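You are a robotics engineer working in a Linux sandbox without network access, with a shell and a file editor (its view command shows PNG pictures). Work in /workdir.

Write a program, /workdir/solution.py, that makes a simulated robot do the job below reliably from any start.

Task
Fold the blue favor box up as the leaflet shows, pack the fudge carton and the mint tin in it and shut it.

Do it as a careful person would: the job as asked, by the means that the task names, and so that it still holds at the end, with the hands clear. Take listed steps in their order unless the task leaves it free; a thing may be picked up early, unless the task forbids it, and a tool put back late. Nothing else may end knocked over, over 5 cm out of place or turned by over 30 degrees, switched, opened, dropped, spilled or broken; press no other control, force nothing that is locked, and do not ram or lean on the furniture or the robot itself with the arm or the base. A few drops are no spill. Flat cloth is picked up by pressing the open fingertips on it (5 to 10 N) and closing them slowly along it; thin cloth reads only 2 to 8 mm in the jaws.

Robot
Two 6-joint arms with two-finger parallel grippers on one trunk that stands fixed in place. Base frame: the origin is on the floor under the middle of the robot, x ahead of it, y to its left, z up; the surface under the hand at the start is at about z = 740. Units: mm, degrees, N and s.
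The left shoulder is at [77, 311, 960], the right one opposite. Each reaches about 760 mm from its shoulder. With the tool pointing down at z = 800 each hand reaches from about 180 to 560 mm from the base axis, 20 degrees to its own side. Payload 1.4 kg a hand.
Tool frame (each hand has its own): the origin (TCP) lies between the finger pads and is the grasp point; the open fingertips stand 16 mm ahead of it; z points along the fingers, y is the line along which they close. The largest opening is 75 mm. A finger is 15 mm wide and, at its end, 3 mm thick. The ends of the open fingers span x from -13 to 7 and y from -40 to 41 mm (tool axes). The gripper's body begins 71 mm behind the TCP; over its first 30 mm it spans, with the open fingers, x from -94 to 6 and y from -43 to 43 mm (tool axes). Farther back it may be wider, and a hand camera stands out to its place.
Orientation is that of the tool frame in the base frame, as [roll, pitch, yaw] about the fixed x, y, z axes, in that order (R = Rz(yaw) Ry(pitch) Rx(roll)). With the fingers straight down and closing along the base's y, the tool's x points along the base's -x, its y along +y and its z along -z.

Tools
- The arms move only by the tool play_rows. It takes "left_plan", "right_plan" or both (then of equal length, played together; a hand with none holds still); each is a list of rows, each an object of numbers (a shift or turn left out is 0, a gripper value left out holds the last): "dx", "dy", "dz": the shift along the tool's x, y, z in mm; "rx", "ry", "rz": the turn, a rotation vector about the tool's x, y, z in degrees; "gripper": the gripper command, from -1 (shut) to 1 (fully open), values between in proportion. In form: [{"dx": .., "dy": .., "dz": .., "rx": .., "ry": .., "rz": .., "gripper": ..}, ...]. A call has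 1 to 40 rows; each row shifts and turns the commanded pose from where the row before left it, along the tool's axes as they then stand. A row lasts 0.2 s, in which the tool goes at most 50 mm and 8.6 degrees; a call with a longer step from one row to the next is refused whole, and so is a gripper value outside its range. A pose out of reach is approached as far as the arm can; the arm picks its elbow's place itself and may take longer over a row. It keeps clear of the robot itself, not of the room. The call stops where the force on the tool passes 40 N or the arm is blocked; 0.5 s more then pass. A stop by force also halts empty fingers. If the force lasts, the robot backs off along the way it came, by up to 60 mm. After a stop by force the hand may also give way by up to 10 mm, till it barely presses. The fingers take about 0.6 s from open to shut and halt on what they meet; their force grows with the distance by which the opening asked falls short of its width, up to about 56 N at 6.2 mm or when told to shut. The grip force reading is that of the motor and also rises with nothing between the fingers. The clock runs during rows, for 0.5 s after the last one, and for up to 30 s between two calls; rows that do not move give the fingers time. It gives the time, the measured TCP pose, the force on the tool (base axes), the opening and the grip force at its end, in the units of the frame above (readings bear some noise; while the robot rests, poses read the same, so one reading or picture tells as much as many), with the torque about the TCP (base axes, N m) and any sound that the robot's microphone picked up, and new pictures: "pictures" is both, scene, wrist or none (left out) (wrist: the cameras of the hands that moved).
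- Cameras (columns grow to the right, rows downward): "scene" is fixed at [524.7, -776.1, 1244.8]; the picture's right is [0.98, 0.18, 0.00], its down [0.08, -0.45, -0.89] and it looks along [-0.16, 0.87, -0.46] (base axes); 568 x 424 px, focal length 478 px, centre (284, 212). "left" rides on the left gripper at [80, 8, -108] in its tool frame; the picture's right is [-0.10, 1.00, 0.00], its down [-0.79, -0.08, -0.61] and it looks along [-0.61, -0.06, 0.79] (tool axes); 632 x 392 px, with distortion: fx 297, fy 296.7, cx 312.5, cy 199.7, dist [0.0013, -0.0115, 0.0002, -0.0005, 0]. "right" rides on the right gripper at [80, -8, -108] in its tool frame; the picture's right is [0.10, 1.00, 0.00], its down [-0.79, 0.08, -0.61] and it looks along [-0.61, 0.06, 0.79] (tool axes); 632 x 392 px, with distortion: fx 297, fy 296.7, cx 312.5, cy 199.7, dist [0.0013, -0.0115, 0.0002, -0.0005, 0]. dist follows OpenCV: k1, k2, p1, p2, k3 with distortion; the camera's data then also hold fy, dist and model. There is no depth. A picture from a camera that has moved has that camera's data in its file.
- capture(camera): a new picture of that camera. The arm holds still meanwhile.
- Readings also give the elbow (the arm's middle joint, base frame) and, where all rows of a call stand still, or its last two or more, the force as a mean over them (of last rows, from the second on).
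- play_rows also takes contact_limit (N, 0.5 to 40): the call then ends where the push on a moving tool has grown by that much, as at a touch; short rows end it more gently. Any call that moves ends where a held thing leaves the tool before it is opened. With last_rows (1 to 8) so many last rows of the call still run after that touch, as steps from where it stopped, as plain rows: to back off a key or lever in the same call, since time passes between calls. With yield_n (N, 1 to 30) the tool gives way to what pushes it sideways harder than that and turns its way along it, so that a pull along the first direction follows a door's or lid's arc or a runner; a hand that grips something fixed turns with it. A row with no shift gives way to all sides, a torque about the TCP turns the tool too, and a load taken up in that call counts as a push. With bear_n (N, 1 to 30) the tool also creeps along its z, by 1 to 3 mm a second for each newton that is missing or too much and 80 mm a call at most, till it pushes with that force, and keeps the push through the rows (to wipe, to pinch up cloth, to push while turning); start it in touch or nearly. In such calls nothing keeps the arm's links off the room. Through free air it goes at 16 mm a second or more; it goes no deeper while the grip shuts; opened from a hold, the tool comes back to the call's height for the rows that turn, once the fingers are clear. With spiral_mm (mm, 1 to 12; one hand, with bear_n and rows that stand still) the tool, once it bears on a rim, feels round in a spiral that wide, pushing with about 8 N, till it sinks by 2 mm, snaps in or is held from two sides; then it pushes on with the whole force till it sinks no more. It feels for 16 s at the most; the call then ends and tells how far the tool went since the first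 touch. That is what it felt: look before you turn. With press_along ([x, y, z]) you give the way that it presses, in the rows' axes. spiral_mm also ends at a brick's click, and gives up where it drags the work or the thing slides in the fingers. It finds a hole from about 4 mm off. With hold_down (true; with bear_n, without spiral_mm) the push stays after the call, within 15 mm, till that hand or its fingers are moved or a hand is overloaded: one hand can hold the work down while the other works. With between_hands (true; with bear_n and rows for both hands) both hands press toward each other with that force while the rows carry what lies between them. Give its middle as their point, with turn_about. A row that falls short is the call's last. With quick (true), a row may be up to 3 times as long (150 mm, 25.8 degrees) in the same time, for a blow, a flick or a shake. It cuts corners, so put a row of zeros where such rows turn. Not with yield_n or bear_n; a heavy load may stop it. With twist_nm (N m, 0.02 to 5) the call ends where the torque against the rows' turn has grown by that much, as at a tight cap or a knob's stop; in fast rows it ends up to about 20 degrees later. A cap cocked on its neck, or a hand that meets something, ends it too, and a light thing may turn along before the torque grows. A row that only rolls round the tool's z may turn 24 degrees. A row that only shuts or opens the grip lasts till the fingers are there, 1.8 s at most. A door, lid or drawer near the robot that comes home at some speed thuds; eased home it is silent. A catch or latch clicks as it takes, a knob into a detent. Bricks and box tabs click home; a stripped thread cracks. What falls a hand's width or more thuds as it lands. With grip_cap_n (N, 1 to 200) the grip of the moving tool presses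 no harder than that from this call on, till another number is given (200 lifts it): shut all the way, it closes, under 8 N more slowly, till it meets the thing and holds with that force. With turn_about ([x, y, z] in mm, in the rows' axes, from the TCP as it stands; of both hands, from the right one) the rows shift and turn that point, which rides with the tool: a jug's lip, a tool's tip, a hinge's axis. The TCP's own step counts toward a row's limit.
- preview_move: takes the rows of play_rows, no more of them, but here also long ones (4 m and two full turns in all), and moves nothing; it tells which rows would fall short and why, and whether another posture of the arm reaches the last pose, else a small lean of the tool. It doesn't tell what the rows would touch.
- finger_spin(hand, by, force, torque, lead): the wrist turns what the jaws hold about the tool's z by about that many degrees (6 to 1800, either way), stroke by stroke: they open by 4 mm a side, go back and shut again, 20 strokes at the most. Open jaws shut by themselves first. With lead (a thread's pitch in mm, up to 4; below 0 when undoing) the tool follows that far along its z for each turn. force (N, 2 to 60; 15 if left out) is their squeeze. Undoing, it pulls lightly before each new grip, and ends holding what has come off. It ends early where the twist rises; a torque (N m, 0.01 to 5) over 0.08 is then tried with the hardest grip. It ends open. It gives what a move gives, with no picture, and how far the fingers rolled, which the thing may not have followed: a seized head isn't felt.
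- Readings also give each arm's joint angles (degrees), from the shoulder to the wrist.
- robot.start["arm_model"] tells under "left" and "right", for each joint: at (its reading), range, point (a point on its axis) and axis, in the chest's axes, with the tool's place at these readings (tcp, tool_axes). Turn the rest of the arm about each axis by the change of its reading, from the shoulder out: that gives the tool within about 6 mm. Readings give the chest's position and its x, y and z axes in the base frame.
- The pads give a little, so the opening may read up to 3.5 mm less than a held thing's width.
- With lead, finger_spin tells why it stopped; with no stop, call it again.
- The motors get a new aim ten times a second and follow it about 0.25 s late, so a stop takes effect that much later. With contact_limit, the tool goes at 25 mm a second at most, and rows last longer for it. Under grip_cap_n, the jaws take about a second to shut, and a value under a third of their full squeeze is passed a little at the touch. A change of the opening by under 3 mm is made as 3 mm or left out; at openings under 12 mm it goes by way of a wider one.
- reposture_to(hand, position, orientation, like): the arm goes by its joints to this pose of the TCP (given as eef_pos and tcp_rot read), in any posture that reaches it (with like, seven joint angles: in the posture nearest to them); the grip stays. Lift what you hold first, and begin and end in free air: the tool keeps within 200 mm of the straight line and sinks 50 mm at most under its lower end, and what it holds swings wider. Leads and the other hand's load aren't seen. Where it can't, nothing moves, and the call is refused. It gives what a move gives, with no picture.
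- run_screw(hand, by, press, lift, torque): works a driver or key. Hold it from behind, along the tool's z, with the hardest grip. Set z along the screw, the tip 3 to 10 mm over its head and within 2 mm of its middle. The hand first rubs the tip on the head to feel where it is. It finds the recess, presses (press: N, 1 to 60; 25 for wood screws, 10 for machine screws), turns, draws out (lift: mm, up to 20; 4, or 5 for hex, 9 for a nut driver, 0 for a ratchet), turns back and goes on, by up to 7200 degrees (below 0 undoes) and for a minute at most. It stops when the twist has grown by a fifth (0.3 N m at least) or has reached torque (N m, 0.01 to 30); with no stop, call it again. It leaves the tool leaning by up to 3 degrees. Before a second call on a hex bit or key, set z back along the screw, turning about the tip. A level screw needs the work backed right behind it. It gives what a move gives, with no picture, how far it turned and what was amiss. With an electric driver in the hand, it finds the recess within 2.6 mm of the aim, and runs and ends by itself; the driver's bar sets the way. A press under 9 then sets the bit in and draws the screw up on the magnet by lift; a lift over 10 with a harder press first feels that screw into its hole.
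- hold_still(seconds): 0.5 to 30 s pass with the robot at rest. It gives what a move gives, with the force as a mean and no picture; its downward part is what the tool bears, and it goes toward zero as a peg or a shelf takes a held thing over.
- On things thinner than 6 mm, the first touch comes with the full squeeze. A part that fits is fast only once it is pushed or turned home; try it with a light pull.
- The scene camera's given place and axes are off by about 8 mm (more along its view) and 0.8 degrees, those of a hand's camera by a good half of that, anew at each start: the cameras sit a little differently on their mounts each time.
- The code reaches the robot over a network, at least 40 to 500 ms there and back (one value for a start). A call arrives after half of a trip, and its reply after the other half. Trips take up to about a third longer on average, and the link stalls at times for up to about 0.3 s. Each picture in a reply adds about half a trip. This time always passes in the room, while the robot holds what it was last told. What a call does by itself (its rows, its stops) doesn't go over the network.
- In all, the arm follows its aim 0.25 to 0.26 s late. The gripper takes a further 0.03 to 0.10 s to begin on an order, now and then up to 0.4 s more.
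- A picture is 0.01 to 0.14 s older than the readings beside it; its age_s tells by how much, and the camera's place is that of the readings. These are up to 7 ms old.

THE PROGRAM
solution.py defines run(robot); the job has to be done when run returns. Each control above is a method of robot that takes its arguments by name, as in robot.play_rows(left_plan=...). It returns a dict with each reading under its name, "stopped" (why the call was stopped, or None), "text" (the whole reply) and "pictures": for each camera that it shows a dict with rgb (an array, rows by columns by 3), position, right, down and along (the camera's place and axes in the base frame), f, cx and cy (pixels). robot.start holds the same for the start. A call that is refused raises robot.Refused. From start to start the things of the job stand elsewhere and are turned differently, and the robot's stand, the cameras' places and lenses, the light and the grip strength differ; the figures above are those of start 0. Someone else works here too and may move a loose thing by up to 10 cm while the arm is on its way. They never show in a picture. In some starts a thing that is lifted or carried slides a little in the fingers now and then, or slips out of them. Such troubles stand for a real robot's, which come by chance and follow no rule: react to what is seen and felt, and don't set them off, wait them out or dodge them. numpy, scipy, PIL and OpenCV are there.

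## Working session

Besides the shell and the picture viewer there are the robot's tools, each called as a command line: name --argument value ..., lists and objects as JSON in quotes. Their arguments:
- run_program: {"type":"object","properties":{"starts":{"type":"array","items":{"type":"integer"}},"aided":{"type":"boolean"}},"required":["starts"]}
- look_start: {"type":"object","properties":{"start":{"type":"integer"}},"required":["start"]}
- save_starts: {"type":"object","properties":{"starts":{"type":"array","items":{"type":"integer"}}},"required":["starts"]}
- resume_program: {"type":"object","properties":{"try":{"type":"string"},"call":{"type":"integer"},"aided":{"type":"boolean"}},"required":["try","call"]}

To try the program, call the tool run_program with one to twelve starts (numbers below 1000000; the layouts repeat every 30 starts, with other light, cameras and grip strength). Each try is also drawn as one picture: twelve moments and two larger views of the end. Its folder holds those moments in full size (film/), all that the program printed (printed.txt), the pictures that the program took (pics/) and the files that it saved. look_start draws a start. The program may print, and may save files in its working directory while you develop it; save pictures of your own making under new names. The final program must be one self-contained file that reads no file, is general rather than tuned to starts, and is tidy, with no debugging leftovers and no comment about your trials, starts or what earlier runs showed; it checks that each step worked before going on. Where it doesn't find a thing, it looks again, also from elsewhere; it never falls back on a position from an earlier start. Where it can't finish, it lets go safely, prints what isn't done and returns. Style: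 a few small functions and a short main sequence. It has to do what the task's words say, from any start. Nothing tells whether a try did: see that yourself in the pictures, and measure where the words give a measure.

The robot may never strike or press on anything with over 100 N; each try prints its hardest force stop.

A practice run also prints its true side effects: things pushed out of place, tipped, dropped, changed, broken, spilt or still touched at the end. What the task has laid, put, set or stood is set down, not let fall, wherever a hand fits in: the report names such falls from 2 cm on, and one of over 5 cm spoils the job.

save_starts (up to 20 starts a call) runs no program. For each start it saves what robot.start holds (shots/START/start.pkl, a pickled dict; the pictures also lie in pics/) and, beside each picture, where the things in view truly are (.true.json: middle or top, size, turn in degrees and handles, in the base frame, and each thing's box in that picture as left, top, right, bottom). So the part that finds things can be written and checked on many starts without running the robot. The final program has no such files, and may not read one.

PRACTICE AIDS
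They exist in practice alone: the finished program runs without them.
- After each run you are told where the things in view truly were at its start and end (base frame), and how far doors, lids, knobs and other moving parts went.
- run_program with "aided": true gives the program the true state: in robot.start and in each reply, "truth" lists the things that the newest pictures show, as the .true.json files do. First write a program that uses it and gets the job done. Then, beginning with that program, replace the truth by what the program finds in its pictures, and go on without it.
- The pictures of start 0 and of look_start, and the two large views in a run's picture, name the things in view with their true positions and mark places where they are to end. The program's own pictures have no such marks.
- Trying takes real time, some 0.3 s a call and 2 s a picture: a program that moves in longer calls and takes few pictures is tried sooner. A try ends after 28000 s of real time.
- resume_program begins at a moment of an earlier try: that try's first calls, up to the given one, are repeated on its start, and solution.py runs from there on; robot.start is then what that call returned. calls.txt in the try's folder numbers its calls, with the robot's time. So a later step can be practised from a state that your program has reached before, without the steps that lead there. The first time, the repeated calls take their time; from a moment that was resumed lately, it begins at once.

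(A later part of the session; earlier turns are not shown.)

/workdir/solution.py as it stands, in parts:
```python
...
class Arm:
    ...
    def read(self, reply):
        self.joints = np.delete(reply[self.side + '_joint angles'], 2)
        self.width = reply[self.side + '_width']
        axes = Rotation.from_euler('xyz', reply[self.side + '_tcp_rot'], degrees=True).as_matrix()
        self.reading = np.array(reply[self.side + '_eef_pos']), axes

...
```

```bash
cd /workdir; cat src/f_prep.py src/i_main.py
```

```text
class Frame:
    """Axes on the box: x along a hinge, away from the robot, y inward, z up.

    The hand on the outer side is the worker, the other the holder; the left hand works in a mirror image."""

    def __init__(self, rig, origin, inward):
        self.sight, self.origin, self.inward = rig.sight, np.r_[origin, 0], np.r_[inward, 0]
        mirror = 1 if (rot(Z, self.sight.state[2]) @ self.inward)[1] > 0 else -1
        self.mirror, (self.holder, self.worker) = np.array([1, mirror, 1]), rig.arms[::mirror]

    def place(self):
        x, y, turn = self.sight.state[:3]
        inward = rot(Z, turn) @ self.inward
        return [x, y, TABLE] + rot(Z, turn) @ self.origin, np.c_[np.cross(inward, Z) * self.mirror[1], inward, Z]

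    def __call__(self, point, turn=np.eye(3), force=ZERO, opening=None):
        origin, axes = self.place()
        return Way(origin + axes @ point, axes @ turn @ DOWN * self.mirror, axes @ force, opening)

    def where(self, arm):
        origin, axes = self.place()
        return (arm.pose()[0] - origin) @ axes

    def lag(self, arm):
        return (arm.goal.point - arm.pose()[0]) @ self.place()[1]


def lifted(way, height, opening=None):
    return Way(way.point + height * Z, way.axes, ZERO, opening)


# ---------------------------------------------------------------- finding and moving things

def calibrate(rig):
    """Finds the flat blank, and by it and the fingertips the errors of the arms and their cameras."""
    for arm in rig.arms:
        rig.grip(arm, 75)
    pairs = [rig.overlook(*place) for place in LOOKOUTS]
    for views in zip(*pairs):
        rig.sight.sight_fingers(views)
    views = sorted(sum(pairs, []), key=lambda view: -np.sum(view.blue[:200] > .3))
    seen = [view.arm for view in views if rig.learn([view], 0)]
    if any(arm not in seen for arm in rig.arms):
        raise Failed('the blank is not to be seen')
    return True


def locate(rig, name):
    """The x, y and heading of the carton or the tin; the other one's label must not be taken for it."""
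    others, best = [place for other, place in rig.places.items() if other != name], (0,)
    for lookout in LOOKOUTS + MORE_LOOKOUTS:
        found = [view.find(name) for view in rig.overlook(*lookout)]
        best = max([best] + [seen for seen in found if all(np.hypot(*(place - seen[1:])[:2]) > 32 for place in others)])
        if best[0] > 5:
            break
    if best[0] < 2:
        raise Failed(f'the {name} is not to be seen')
    rig.places[name] = np.array(best[1:])
    return rig.places[name]


def grasp_at(arm, name, place):
    """The most upright grasp of a thing that the arm reaches; the fingertips rest on the table."""
    outward = unit(np.r_[place[:2] - arm.pivots[0][:2], 0])
    along = place[2] if name == 'fudge carton' else heading(outward)
    along = heading(outward) + wrap(along - heading(outward), 180)
    for lean in range(0, 41, 4):
        axes = rot(np.cross(outward, Z), lean) @ rot(Z, along) @ DOWN
        way = Way(np.r_[place[:2], TABLE + 9] + axes[:, 2] * (8 - 18 * abs(axes[2, 1])), axes, -3 * Z)
        if min(arm.margin(way), arm.margin(lifted(way, 70))) > 5:
            return way
    raise Failed(f'the {name} is out of reach')


def draw_near(rig, arm, way):
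    """Slides a thing toward the shoulder under the shut fingertips; gives its shift."""
    inward = unit((arm.pivots[0] - way.point) * [1, 1, 0])
    top = Way(np.r_[way.point[:2], TABLE + 18] - 5 * inward, way.axes, -4 * Z)
    rig.move({arm: [lifted(top, 25, 0)]}, speed=12, rest=3, fix=1)
    rig.move({arm: [top, Way(top.point + 45 * inward, top.axes, top.force + 2 * inward)]}, speed=6)
    rig.withdraw([arm], 70)
    return 45 * inward


def pick(rig, name, place):
    """Takes a thing by its sides, after a close look; gives the arm that holds it."""
    arm = rig.left if place[1] > 0 else rig.right
    rig.make_room(arm)
    for _ in range(6):
        rig.travel({arm: [lifted(grasp_at(arm, name, place), 70, 75)]}, rest=1)
        votes, *seen = rig.views([arm])[0].find(name)
        if not votes:
            break
        shift, place = np.hypot(*(seen - place)[:2]), np.array(seen)
        way = grasp_at(arm, name, place)
        if shift < 15 and abs(way.axes[2, 1]) > sin(17):  # the outer finger would pass over it
            place += draw_near(rig, arm, way)
        elif shift < 15:
            rig.move({arm: [lifted(way, 30, LABELS[name][1] + 25)]}, speed=12, fix=1)
            rig.move({arm: [lifted(way, 2), way]})
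            if arm.pose()[0][2] < way.point[2] + 9:  # else a fingertip stands on the thing
                rig.grip(arm, 0, grip_cap_n=22)
                check_held(arm, name)
                return arm
    raise Failed(f'the {name} is not where it was')


def check_held(arm, name):
    if abs(arm.width - LABELS[name][1]) > 6:
        raise Failed(f'the {name} is not in the {arm.side} hand')


def carry_thing(rig, arm, name, path):
    for way in path:
        rig.travel({arm: [way]}, speed=20)
        check_held(arm, name)


def set_down(rig, arm, name, way):
    """Sets the held thing down, allowing for where it sits in the fingers, and lets go."""
    view = rig.views([arm])[0]
    tip = view.tcp + view.tool @ TIP
    votes, x, y, _ = view.find(name, tip[2] + 18)
    off = np.array([x - tip[0], y - tip[1], 0]) @ view.tool[:, 0]
    way = way._replace(point=way.point - way.axes[:, 0] * (off if votes > 1 and abs(off) < 25 else 0))
    rig.move({arm: [Way(np.r_[way.point[:2], arm.goal.point[2]], way.axes), lifted(way, 8)]}, speed=10, fix=1)
    rig.move({arm: [way._replace(force=-3 * Z)]}, speed=5)
    rig.grip(arm, arm.width + 12, grip_cap_n=200)
    rig.withdraw([arm])


def is_aside(place):
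    return abs(place[1]) > 385 and np.hypot(place[0] - 60, abs(place[1]) - 300) < 465


def set_aside(rig, name):
    """Moves a thing to a bare spot of the table beyond the room that the folding needs."""
    place = locate(rig, name)
    if is_aside(place):
        return True
    view = rig.overlook(*LOOKOUTS[1])[int(place[1] < 0)]
    patch = np.stack(np.meshgrid(np.arange(-60, 61, 10), np.arange(-45, 46, 10), [0]), -1)
    spots = [np.array([x, y * view.arm.sign, TABLE + 1]) for y in (415, 440) for x in (380, 330, 430, 290)]
    spot = max(spots, key=lambda spot: round(np.mean(view.sample(view.cover, view.project(spot + patch)) < 0), 1))
    arm = pick(rig, name, place)
    carry_thing(rig, arm, name, [lifted(arm.goal, 18), Way(spot + 18 * Z, DOWN)])
    set_down(rig, arm, name, Way(spot, DOWN))


def off_station(rig, station):
    """How far the box has to be shifted and turned to stand at a station."""
    shift, turn = np.r_[station[:2] - rig.sight.state[:2], 0], wrap(station[2] - rig.sight.state[2])
    return shift, turn


def drag(rig, station):
    """Slides the flat blank toward a station under the fingertips: with one hand, or with both to turn it."""
    (x, y, now), turn = rig.sight.state[:3], off_station(rig, station)[1]
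    middle = np.array([x, y, TABLE + 3]) - 50 * rot(Z, now) @ X
    shift = np.r_[station[:2], TABLE + 3] - 50 * rot(Z, station[2]) @ X - middle
    if np.linalg.norm(shift) > 45:
        turn, spots = 0, {rig.left if middle[1] > 0 else rig.right: ZERO}
        rig.make_room(*spots)
    else:
        turn = np.clip(turn, -50, 50)
        spots = {arm: 30 * rot(Z, now) @ X + arm.sign * 100 * rot(Z, -turn / 2) @ Y for arm in rig.arms}
    paths = {}
    for arm, spot in spots.items():
        points = np.array([middle + shift * k + rot(Z, turn * k) @ spot for k in np.linspace(0, 1, 7)])
        pulls = 4.5 * unit(np.gradient(points, axis=0)) - 6 * Z
        axes = rot(X, -25 * arm.sign) @ rot(Y, np.interp(points[:, 0].min(), [270, 370], [12, -12])) @ DOWN
        paths[arm] = [Way(points[0], axes), Way(points[0], axes, -6 * Z)] + [
            Way(point, axes, pull) for point, pull in zip(points[1:], pulls[1:])] + [Way(points[-1], axes, -6 * Z)]
    rig.hover({arm: [lifted(path[0], 40, 0)] for arm, path in paths.items()})
    rig.move(paths, speed=10)
    rig.withdraw(paths, 60)
    rig.sight.state[:3] = *(middle + shift + 50 * rot(Z, now + turn) @ X)[:2], now + turn


def carry(rig, station):
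    """Slides the box toward a station by a side, or by the front once the lid is up, as far as one grip allows."""
    (x, y, now), (shift, turn), choices = rig.sight.state[:3], off_station(rig, station), []
    grips = list(product([u * X + v * Y for u in (0, -30) for v in (89, -89)], (0, 180)))
    if rig.sight['back wall'] > 15:
        grips = list(product([58 * X], (90, -90)))
    for arm, (spot, swing), pitch in product(rig.arms, grips, (0, 22, -22)):
        path, least, tool = [], np.inf, rot(Z, swing) @ rot(Y, pitch) @ DOWN
        for k in np.linspace(0, 1, 9):
            axes = rot(Z, now + turn * k)
            way = Way([x, y, TABLE + 30] + shift * k + axes @ spot, axes @ tool)
            margin = arm.margin(lifted(way, 50))
            if margin < 6:
                break
            path, least = path + [way], min(least, margin)
        choices.append((len(path) > 1 and not pitch, len(path), least, arm, path))
    _, count, _, arm, path = max(choices, key=lambda choice: choice[:3])
    if count < 2:
        raise Failed('the box is out of reach')
    rig.make_room(arm)
    rig.hover({arm: [lifted(path[0], 120, 50), lifted(path[0], 50)]})
    rig.move({arm: path[:1]}, speed=10, fix=1)
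    rig.grip(arm, 0)
    rig.move({arm: path}, speed=10, turn=4, fix=1)
    rig.grip(arm, 50)
    rig.withdraw([arm], 80)
    rig.sight.state[:3] += np.r_[shift[:2], turn] * (count - 1) / 8


def bring(rig, station):
    """Gets the box to the station that suits the next step."""
    for _ in range(12):
        shift, turn = off_station(rig, station)
        if np.linalg.norm(shift) < (28 if rig.sight['back wall'] > 15 else 16) and abs(turn) < 6:
            return
        flat = min(rig.sight[f'{side} side'] for side in SIDES) < 65
        (drag if flat else carry)(rig, station)
        rig.survey()
    raise Failed('the box does not come to its place')


# ---------------------------------------------------------------- the job

# Stations: the x, y and heading of the box that give both hands room for a step.
FOR_SIDES, FOR_ENDS, FOR_WINGS, FOR_LID = np.array([[455, 0, 0], [345, 80, 90], [482, 0, 0], [362, 35, 98.]])


def folding(station, least, action, *arguments):
    """A step that works on the card until the pictures show its hinges at these least angles."""
    def step(rig):
        rig.survey(least)
        if all(rig.sight[name] >= angle for name, angle in least.items()):
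            return True
        bring(rig, station)
        action(rig, *arguments)
    return 'fold the ' + ', '.join(least), step


STEPS = [
    ('find the blank', calibrate),
    *[(f'set the {name} aside', partial(set_aside, name=name)) for name in LABELS],
    *[folding(FOR_SIDES, {f'{side} side': 82}, fold_side, side) for side in SIDES],
    *[folding(FOR_ENDS, {f'{side} front ear': 80}, fold_ear, side, 'front') for side in SIDES],
    folding(FOR_ENDS, {'front wall': 84, 'wall top': 40, 'inner wall': 40}, fold_front),
    *[folding(FOR_ENDS, {f'{side} back ear': 78}, fold_ear, side, 'back') for side in SIDES],
    *[folding(FOR_WINGS, {f'{side} lid wing': 87}, fold_wing, side) for side in SIDES],
    folding(FOR_LID, {'lid flap': 42}, fold_flap),
    folding(FOR_LID, {'back wall': 24}, raise_back),
    *[(f'pack the {name}', partial(pack, name=name)) for name in LABELS],
    folding(FOR_LID, {'back wall': 80, 'lid': 78, 'lid flap': 0}, shut)]


def attempt(rig, what, step, tries=9):
    """Repeats a step until it finds its aim met; after trouble the hands let go and back off."""
    for _ in range(tries):
        try:
            if step(rig):
                return True
        except (Failed, rig.robot.Refused) as trouble:
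            print(f'Trouble while trying to {what}: {trouble}')
            rig.recover()
    return False


def run(robot):
    rig = Rig(robot)
    for done, (what, step) in enumerate(STEPS):
        if not attempt(rig, what, step):
            rig.recover()
            print('Not done: ' + '; '.join(what for what, _ in STEPS[done:]))
            return
    print('The box is folded, packed and shut.')
```

```bash
cd /workdir; cat src/g_fold.py src/h_shut.py
```

```text
# ---------------------------------------------------------------- folding

def polar(angle, radius):
    """A point of a panel that stands at an angle on the frame's hinge."""
    return radius * np.array([0, -cos(angle), sin(angle)])


def normal(angle):
    return np.array([0, sin(angle), cos(angle)])


def lean(angle):
    return rot(Z, 7) @ rot(X, angle) @ rot(Y, 3)


def hold(rig, frame, x, y, pitch=-5):
    """The holder pins the card to the table with its shut fingers, leaning away from the worker."""
    holder, away = frame.holder, rot(X, -35) @ rot(Y, pitch)
    rig.hover({holder: [frame([x, y, 110], away, opening=0), frame([x, y, 65], away)],
               frame.worker: [frame([0, -110, 120], lean(12), opening=75)]})
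    rig.move({holder: [frame([x, y, 20], away)]}, rest=0)
    rig.move({holder: [frame([x, y, 4], away), frame([x, y, 4], away, -14 * Z)]}, speed=8)


def meet(rig, frame, width, push, height=0):
    """Slides the outer fingertip, so high over the table, up to a panel's edge; gives the table's height as felt."""
    worker, upright = frame.worker, lean(9)
    worker.use(frame.mirror * [-2, -28, 16])
    rig.hover({worker: [frame([0, -width - 15, z], upright, opening=56) for z in (45 + height, 30 + height)]})
    rig.move({worker: [frame([0, -width - 15, 15], upright), frame([0, -width - 15, 0], upright, -7 * Z)]}, speed=10)
    table = frame.where(worker)[2]
    if height:
        rig.move({worker: [frame([0, -width - 15, table + height], upright)]}, speed=5, rest=0)
    for down in [0] if height else [5, 3, 1]:  # a fingertip that clings to the table is eased
        slide = [frame([0, 2 - width, table + height], upright, [0, push * share, -down]) for share in (.6, 1, 1, 1)]
        rig.move({worker: slide}, speed=5)
        if frame.where(worker)[1] > -width - 6:
            break
    return table


def lift(rig, frame, width, drop, top, stance):
    """Follows a panel's edge, which sticks to the pad, up its arc; drop is the edge's height over the fingertip.

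    For each angle, stance gives the finger's lean and the forces along and across the panel."""
    worker, aim = frame.worker, frame.where(frame.worker)
    for _ in range(20):
        point = frame.where(worker) * [0, 1, 1]
        angle = heading([-point[1], point[2] + drop])
        if np.linalg.norm(point + drop * Z) < .65 * width or angle > top + 25:
            break
        if angle > top - 3:
            return
        ahead = min(top, angle + 700 / width)
        lag = np.clip((aim - point) @ normal(angle), -10, 25)
        aim = point + polar(ahead, width) - polar(angle, width) + lag * normal(ahead)
        tilt, along, across = stance(ahead)
        rig.move({worker: [frame(aim, lean(tilt), across * normal(ahead) - polar(ahead, along))]}, speed=6, rest=0)
    raise Failed('the panel slipped off the finger')


def nip(rig, frame, width, top, stance):
    """Lifts a flat panel by the friction of a pad on its edge, far enough for it to stay off the table."""
    worker = frame.worker
    lift(rig, frame, width, -meet(rig, frame, width, 8), top, stance)
    rig.wait(2)
    away = Way(worker.goal.point + frame.place()[1] @ polar(top, 4), worker.goal.axes)
    rig.move({worker: [away, frame([0, -width - 20, 35], lean(9))]}, speed=10, rest=0)


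def reach_under(rig, frame, width, rest, top, push, force):
    """Raises a panel that stands at the angle rest to the angle top; gives the table's height as felt."""
    drop = min(width * sin(rest), 14)
    table = meet(rig, frame, width * cos(rest), np.interp(rest, [25, 70], [6, 1]), width * sin(rest) - drop)
    lift(rig, frame, width, drop - table, top, lambda angle: (4, np.interp(angle, [25, 70], [push, 0]), force))
    return table


def overbend(rig, frame, width, table, top, moment):
    """Bends a steep panel over to the angle top, holds it there and eases off."""
    worker, hinge, angle, more, down = frame.worker, (table + 3) * Z, 65, 0, 0
    worker.use(frame.mirror * [-2, -22, 16])
    for _ in range(16):
        aim = min(top, angle + 30)
        reach, tilt = width - np.interp(aim, [110, 150], [13, 10]), np.interp(aim, [60, 150], [4, 28])
        force = normal(aim) * (moment / reach + more) - down * Z
        rig.move({worker: [frame(hinge + polar(aim, reach), lean(tilt), force, 44)]}, speed=5, rest=3 * int(aim == top))
        _, y, z = frame.where(worker) - hinge
        angle = heading([-y, z]) % 360
        if angle > top - 1.5:
            break
        if aim > 135:
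            down += min(2.5, .4 + .1 * (aim - angle))
        else:
            more += max(0, .06 * (aim - angle - 8))
    rig.wait(8)
    back = [frame(polar(angle, width - 10), lean(20)) for angle in np.linspace(top, 55, 5)]
    rig.move({worker: back + [frame([0, -width, 90], lean(20))]}, speed=10)


def crease(rig, name, hinge, inward, width, pin, top, moment):
    """Folds up a panel that lies on the table; one that fell just short before is bent farther."""
    frame = Frame(rig, hinge, inward)
    hold(rig, frame, *pin)
    rest = rig.sight[name]
    if rest > .45 * top:
        rig.extra[name] += max(3, top - (rest + 3) / .6)
    if rest < 8:
        nip(rig, frame, width, 36, lambda angle: (9 - .35 * angle, 8, moment / width))
        rest = rig.sight[name] = 13
    table = reach_under(rig, frame, width, rest, 72, 6, moment / width)
    overbend(rig, frame, width, table, top + rig.extra[name], moment)
    rig.withdraw([frame.holder])
    rig.sight[name] = .6 * top


def fold_side(rig, side):
    crease(rig, f'{side} side', (0, -86.5 * SIDES[side]), (0, SIDES[side]), 51.3, (0, 100), 152, 130)
    rig.sight[f'{side} front ear'] = rig.sight[f'{side} back ear'] = -12  # the base bends them back a little


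def fold_wing(rig, side):
    crease(rig, f'{side} lid wing', (-182, -82 * SIDES[side]), (0, SIDES[side]), 44.5, (8, 92, 12), 152, 90)


def fold_flap(rig):
    crease(rig, 'lid flap', (-225.6, 0), (1, 0), 44.4, (-28, 72), 90, 120)


def fold_ear(rig, side, end):
    """Grips an ear of a raised side and turns it in."""
    frame, name, start = Frame(rig, (0, 0), (-1, 0)), f'{side} {end} ear', rig.sight[f'{side} {end} ear']
    worker, far, back = frame.worker, SIDES[side] * frame.mirror[1] * -1, 1 if end == 'back' else -1

    def along(angle):
        return np.array([-far * sin(angle), back * cos(angle), 0])

    def at(angle, up=0, opening=None):
        point = [87.5 * far, 58 * back, 31 + up] + (43 + 3 * far) * along(angle)
        return frame(point, rot(Z, wrap(heading(along(75)), 180) + far * back * (max(angle, 25) - 75)), ZERO, opening)
    hold(rig, frame, 0, 200 if end == 'back' else 90)
    rig.hover({worker: [at(start, 74, 64), at(start, 39)]})
    rig.move({worker: [at(start)]}, speed=10, fix=1)
    rig.move({worker: [at(max(start, 25), -2, 0)]}, speed=4, rest=3)
    if worker.width < 1:
        raise Failed(f'the {name} is not between the fingers')
    rig.move({worker: [at(angle) for angle in between(max(start, 25), 150, 10)]}, speed=8)
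    rig.wait(8)
    rig.move({worker: [at(angle) for angle in between(150, 90, 4)]}, speed=8)
    rig.move({worker: [at(88, 1, 30)]}, rest=3)
    rig.withdraw(rig.arms)
    rig.sight[name] = 88


def on_inner_wall(front, top, reach):
    """A point so far beyond the front wall's upper edge, for these angles of that wall and of what follows it."""
    return 1.5 * Z + polar(front, 51.25) + polar(front + top, reach)


def lift_front(rig, frame, flat):
    """Lifts the front wall, with the wall top and the inner wall, far enough to stay off the table."""
    width = 106.5
    if flat:
        nip(rig, frame, width, 30, lambda angle: (9 - .8 * angle, 9, 1.5))
        rig.sight['wall top'] = 15
    reach_under(rig, frame, width, 7, 75, 3, 1.5)
    rig.move({frame.worker: [frame(polar(50, width), lean(10)), frame([0, -125, 100], lean(20))]}, speed=12, rest=0)
    rig.withdraw([frame.holder])
    rig.sight['front wall'], rig.sight['wall top'] = 30, 25


def finger(frame, point, tilt, opening, force=ZERO, side=1):
    """The worker's inner fingertip, or with side -1 its outer one, is at the point."""
    return frame(point - side * rot(X, tilt) @ Y * opening / 2, rot(X, tilt), force, opening)


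def sweep_front(rig, frame):
    """The back of the inner finger stands the front wall up and lays the inner wall over the ears."""
    def behind(front, rest):
        angle = front + rest
        point = on_inner_wall(front, rest, 38) - max(1.5, 25.5 - .3 * angle) * normal(angle)
        return finger(frame, point, np.interp(angle, [90, 180], [25, 5]), 56, 2 * normal((front + angle) / 2))
    worker = frame.worker
    rig.hover({worker: [finger(frame, [0, -120, z], 25, 56) for z in (100, 34)]})
    for angles in (*np.linspace((22, 16), (50, 70), 5), (70, 72), (88, 72)):
        rig.move({worker: [behind(*angles)]}, speed=6, rest=0)
    rig.move({worker: [finger(frame, 52.75 * Z + polar(a, 40) - 1.5 * normal(a), 45 - a / 4.5, 56, 4 * normal(a))
                       for a in (170, 180)]}, speed=6)


def prop_front(rig, frame, front):
    """The outer finger stands up a front wall whose inner wall is bent over already.

    The pad clings to the wall's edge on the way up, so it takes a new hold lower down."""
    def outer(point, force=ZERO, tilt=50, opening=75):
        return finger(frame, point, tilt, opening, force, -1)
    worker, start = frame.worker, max(front - 8, 3)
    rig.hover({worker: [outer(polar(start, 42) + polar(40, 75) - 6 * Y)]})
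    for first in start, 42:
        rig.move({worker: [outer(polar(first, 42) - 14 * Y + 2 * Z)]}, speed=8, fix=1)
        rig.move({worker: [outer(polar(angle, 42) - 2 * Y + 2 * Z, 2.5 * normal(angle))
                           for angle in np.linspace(first, 90, 6)]}, speed=5, rest=3)
    rig.move({worker: [outer([0, -1, 42], 3 * Y, 50, 48), outer([0, -1, 42], [0, 3, -3], 16, 44)]}, speed=5, turn=4)


def roll_front(rig, frame):
    """The fingers straddle the front wall and the inner wall, and turn that one down."""
    for a in (15, 30, 45):
        point = 52.75 * Z + 6.85 * Y + polar(180 + a, 36) - 1.5 * normal(180 + a)
        way = finger(frame, point, max(0, 5 - a / 6), point[1] + 1.5 + max(0, 10 - a / 3), [0, .8, -5 * cos(a)])
        rig.move({frame.worker: [way]}, speed=4, rest=2)
        if a > 15 and abs(frame.lag(frame.worker)[1]) > 10:
            raise Failed('the walls are not between the fingers')


def lock_front(rig, frame):
    """Pinches both walls together at their foot, where the tabs drag on the floor, and presses the tabs home."""
    worker, rig.clicks = frame.worker, 0

    def pinch(height, opening, down):
        way = frame([0, max(3.5, opening / 2 - 2), height], force=[0, .8, -down], opening=opening)
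        rig.move({worker: [way]}, speed=3, rest=3)
    for _ in range(3):
        pinch(5, 32, 4)
        pinch(7, 0, -1)
        if worker.width < 12:
            break
    for _ in range(3):
        pinch(7, 13, 0)
        pinch(28, 13, -2)
        pinch(26, 0, 0)
        rig.grip(worker, 0, grip_cap_n=10)
        for force in 10, 16, 22:
            pinch(20, 0, force)
        pinch(18, 0, 0)
        rig.grip(worker, 13, grip_cap_n=200)
        if rig.clicks > 1:
            break
    rig.grip(worker, 40)


def fold_front(rig):
    frame, sight = Frame(rig, (61.5, 0), (-1, 0)), rig.sight
    front, rest = sight['front wall'], sight['wall top'] + sight['inner wall']
    _, y, z = on_inner_wall(front, rest, 55)
    hold(rig, frame, 0, 82)
    if y < -60 and z < 35:
        return lift_front(rig, frame, z < 10)
    if rest > 60:
        prop_front(rig, frame, front)
    else:
        sweep_front(rig, frame)
    roll_front(rig, frame)
    lock_front(rig, frame)
    rig.withdraw(rig.arms, 120)
    sight['front wall'], sight['wall top'], sight['inner wall'] = (90, 84, 96) if rig.clicks else (50, 50, 55)


def on_lid(back, lid, reach, out):
    """A point so far along the lid and so far outside it, for these angles of the back wall and the lid."""
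    return 1.5 * Z + polar(back, 51) + polar(back + lid, reach) - out * normal(back + lid)


def on_flap(back, lid, flap, reach, out=0):
    return on_lid(back, lid, 113.1, 0) + polar(back + lid + flap, reach) - out * normal(back + lid + flap)


def raise_back(rig):
    """Draws the back wall up by the lid's flap, so that wall and lid stay off the table."""
    frame = Frame(rig, (-61.5, 0), (1, 0))
    worker, keys = frame.worker, [(0, 0, 72), (30, 5, 62), (55, 4, 50), (76, 0, 36), (40, 2, 60)]

    def at(angles, reach=17, opening=None):
        turn = rot(X, 90 - sum(angles)) @ rot(Y, -28)
        return frame(on_flap(*angles, reach), turn, normal(angles[0]) * min(1, angles[0] / 60), opening)
    hold(rig, frame, 0, 55)
    rig.hover({worker: [at(keys[0], 110, 60), at(keys[0], 70)]})
    rig.move({worker: [at(keys[0])]}, speed=10, fix=1)
    rig.grip(worker, 0)
    for start, end in zip(keys, keys[1:]):
        if end == keys[-1]:
            rig.wait(6)
        rig.move({worker: [at(angles) for angles in between(start, end, 5)]}, speed=12)
    rig.move({worker: [at(keys[-1], 17, 0), at(keys[-1], 20, 75), at(keys[-1], 55)]}, speed=2)
    rig.travel({worker: [frame([0, -130, 200], rot(X, 20) @ rot(Y, -30))]})
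    rig.withdraw([frame.holder])
    rig.sight['back wall'] = 33


# ---------------------------------------------------------------- packing and shutting

# Each thing's place along the box, and how far toward the front it may lie and leave room for the flap.
PLACES = {'fudge carton': (36, 7), 'mint tin': (-34, 27)}


def pack(rig, name):
    """Sets a thing into its half of the box, over the front wall or round the lid; true once it is seen there."""
    rig.survey()
    bring(rig, FOR_LID)
    place, frame = locate(rig, name), Frame(rig, (0, 0), (1, 0))
    (origin, axes), (half, room) = frame.place(), PLACES[name]
    x, y = (place[:2] - origin[:2]) @ axes[:2, :2]
    if abs(x) < 75 and -45 < y < room:
        return True
    arm = pick(rig, name, place)
    if np.hypot(x, y) < 170:
        rise, route = 74, []
    elif arm is rig.left:
        rise, route = 18, [(half, 145, 25), (half, 135, 78)]
    else:
        rise, route = 18, [(155, -280, 25), (155, -110, 25), (142, -20, 80)]
    *path, end = [frame(point, rot(Z, -90 * arm.sign)) for point in route + [(half, -3, 78), (half, -3, 4)]]
    carry_thing(rig, arm, name, [lifted(arm.goal, rise)] + path)
    set_down(rig, arm, name, end)


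def push_lid(frame, back, lid, reach=80, out=3):
    """The worker's shut fingertips push on the outside of the lid."""
    angle = back + lid
    force = normal(angle) * (out < 5) * np.interp(angle, [50, 105], [1, 160 / reach])
    turn = rot(X, np.interp(angle, [36, 110], [70, 45])) @ rot(Y, -17)
    return frame(on_lid(back, lid, reach, out) - 20 * X, turn, force)


def lower_lid(rig, frame):
    """Pushes the back wall upright and the lid over, while the holder keeps the box down by its front rim."""
    worker, holder, level = frame.worker, frame.holder, rot(X, -68)
    start = rig.sight['back wall'], rig.sight['lid']
    rig.hover({holder: [frame([0, 170, 110], level, opening=0), frame([0, 104, 75], level)]}, least=.3)
    under = push_lid(frame, *start, out=22)
    rig.travel({worker: [frame([0, -230, 200], rot(X, 40) @ rot(Y, -17), opening=0),
                         Way(under.point - 100 * frame.place()[1][:, 1], under.axes)]})
    rig.move({holder: [frame([0, 104, 62], level)], worker: [under]}, speed=12, fix=1)
    rig.move({holder: [frame([0, 104, 56], level, force) for force in ([0, 0, -6], [0, -5, -14])]}, speed=5)
    keys = start, (70, start[1] + 4), (88, start[1] + 10), (90, max(35, start[1] + 10)), (90, 55)
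    for start, end in zip(keys, keys[1:]):
        rig.move({worker: [push_lid(frame, *angles) for angles in between(start, end, 3)]}, speed=8)
    rig.move({worker: [push_lid(frame, 90, 55)]}, fix=1)
    away = [frame([0, 104, 56], level, -5 * Z), frame([0, 106, 64], level), frame([0, 165, 70], level)]
    rig.move({holder: away}, speed=8)
    rig.move({holder: [frame([0, 165, 115], level)]}, speed=10, rest=0)
    rig.move({worker: [push_lid(frame, 90, 60, 52)]}, speed=5, fix=2)


def on_top(frame, lid, tilt, opening, force=ZERO, up=0):
    """One fingertip stands on the lid, the other toward the front."""
    point = on_lid(90, lid, 85, 1.5) + rot(X, -tilt) @ Y * opening / 2 + up * Z
    return frame(point, rot(X, -tilt) @ rot(Y, -5), force, opening)


def on_lid_and_flap(frame, lid, flap, force=ZERO, up=0):
    span = on_flap(90, lid, flap, 27, 1.5) - on_lid(90, lid, 85, 1.5)
    return on_top(frame, lid, -heading(span[1:]), np.linalg.norm(span) - 2, force, up)


def behind_box(frame, y, push=0, z=44):
    return frame([0, y, z], rot(X, 38) @ rot(Y, -12), [0, push, -.3 * push])


def tuck_flap(rig, frame):
    """One finger keeps the lid down, the other bends the flap in behind the front wall; the back is backed up."""
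    backer, tucker, trim = frame.worker, frame.holder, -Z
    rig.move({tucker: [frame([0, 165, 150], rot(X, -30)), on_lid_and_flap(frame, 61, 60, up=22)]}, speed=15, fix=1)
    rig.move({tucker: [on_lid_and_flap(frame, 61, 66, trim)]}, speed=4)
    retreat = [push_lid(frame, 90, 61, 40, 18), behind_box(frame, -22, 0, 85), behind_box(frame, -22)]
    rig.move({backer: retreat}, speed=12, rest=0)
    rig.move({backer: [behind_box(frame, -3)]}, speed=5, fix=1)
    for lid, flap, push in (61, 80, 1), (61, 96, 2), (62, 112, 2.5), (68, 111, 2.5), (72, 108, 2), (74, 106, 2):
        rig.move({tucker: [on_lid_and_flap(frame, lid, flap, trim + push * normal(90 + lid + flap))],
                  backer: [behind_box(frame, -3, push + 1)]}, speed=4, turn=3)
        trim = trim + frame.lag(tucker).clip(-6, 6) * [0, .08, .25]
    for lid, tilt, opening in (78, 16, 44), (87, -3, 50):
        rig.move({tucker: [on_top(frame, lid, tilt, opening, min(trim[2], -3) * Z)],
                  backer: [behind_box(frame, -3, 1.5)]}, speed=3, turn=3)


def shut(rig):
    """Brings the lid down with its flap inside, unless that is in already, and presses it flush."""
    frame = Frame(rig, (-61.5, 0), (1, 0))
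    if rig.sight['back wall'] < 70:
        lower_lid(rig, frame)
        tuck_flap(rig, frame)
    else:
        rig.hover({frame.worker: [behind_box(frame, -60, 0, 120)], frame.holder: [on_top(frame, 90, -4, 38, up=70)]})
    rig.move({frame.holder: [on_top(frame, 88, -4, 38, -3 * Z), on_top(frame, 90, 0, 38, -5 * Z)]}, speed=3)
    rig.wait(8)
    rig.move({frame.worker: [behind_box(frame, -30), behind_box(frame, -60, 0, 120)]}, speed=15)
    rig.withdraw([frame.holder], 170)
    rig.sight['back wall'], rig.sight['lid'], rig.sight['lid flap'] = 89, 90, 88
```

```bash
cd /workdir; cat src/*.py > solution.py; cp solution.py clean_v3.py; rm -rf src_v3; cp -r src src_v3; python3 -c "exec(open('solution.py').read()); print('ok')"; grep -n -i -E "truth|pickle|open\(|debug|VERB|start [0-9]|trial" solution.py; python3 -m pyflakes solution.py 2>&1 | head
```

```text
ok
497:            def misses(trial):
498:                places = self.arrange(trial, views)
546:            state, covariance = self.settle(state, lambda trial: (tips(trial) - seen).ravel(), noise)
997:def overbend(rig, frame, width, table, top, moment):
1030:    overbend(rig, frame, width, table, top + rig.extra[name], moment)
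python3.13: No module named pyflakes
```

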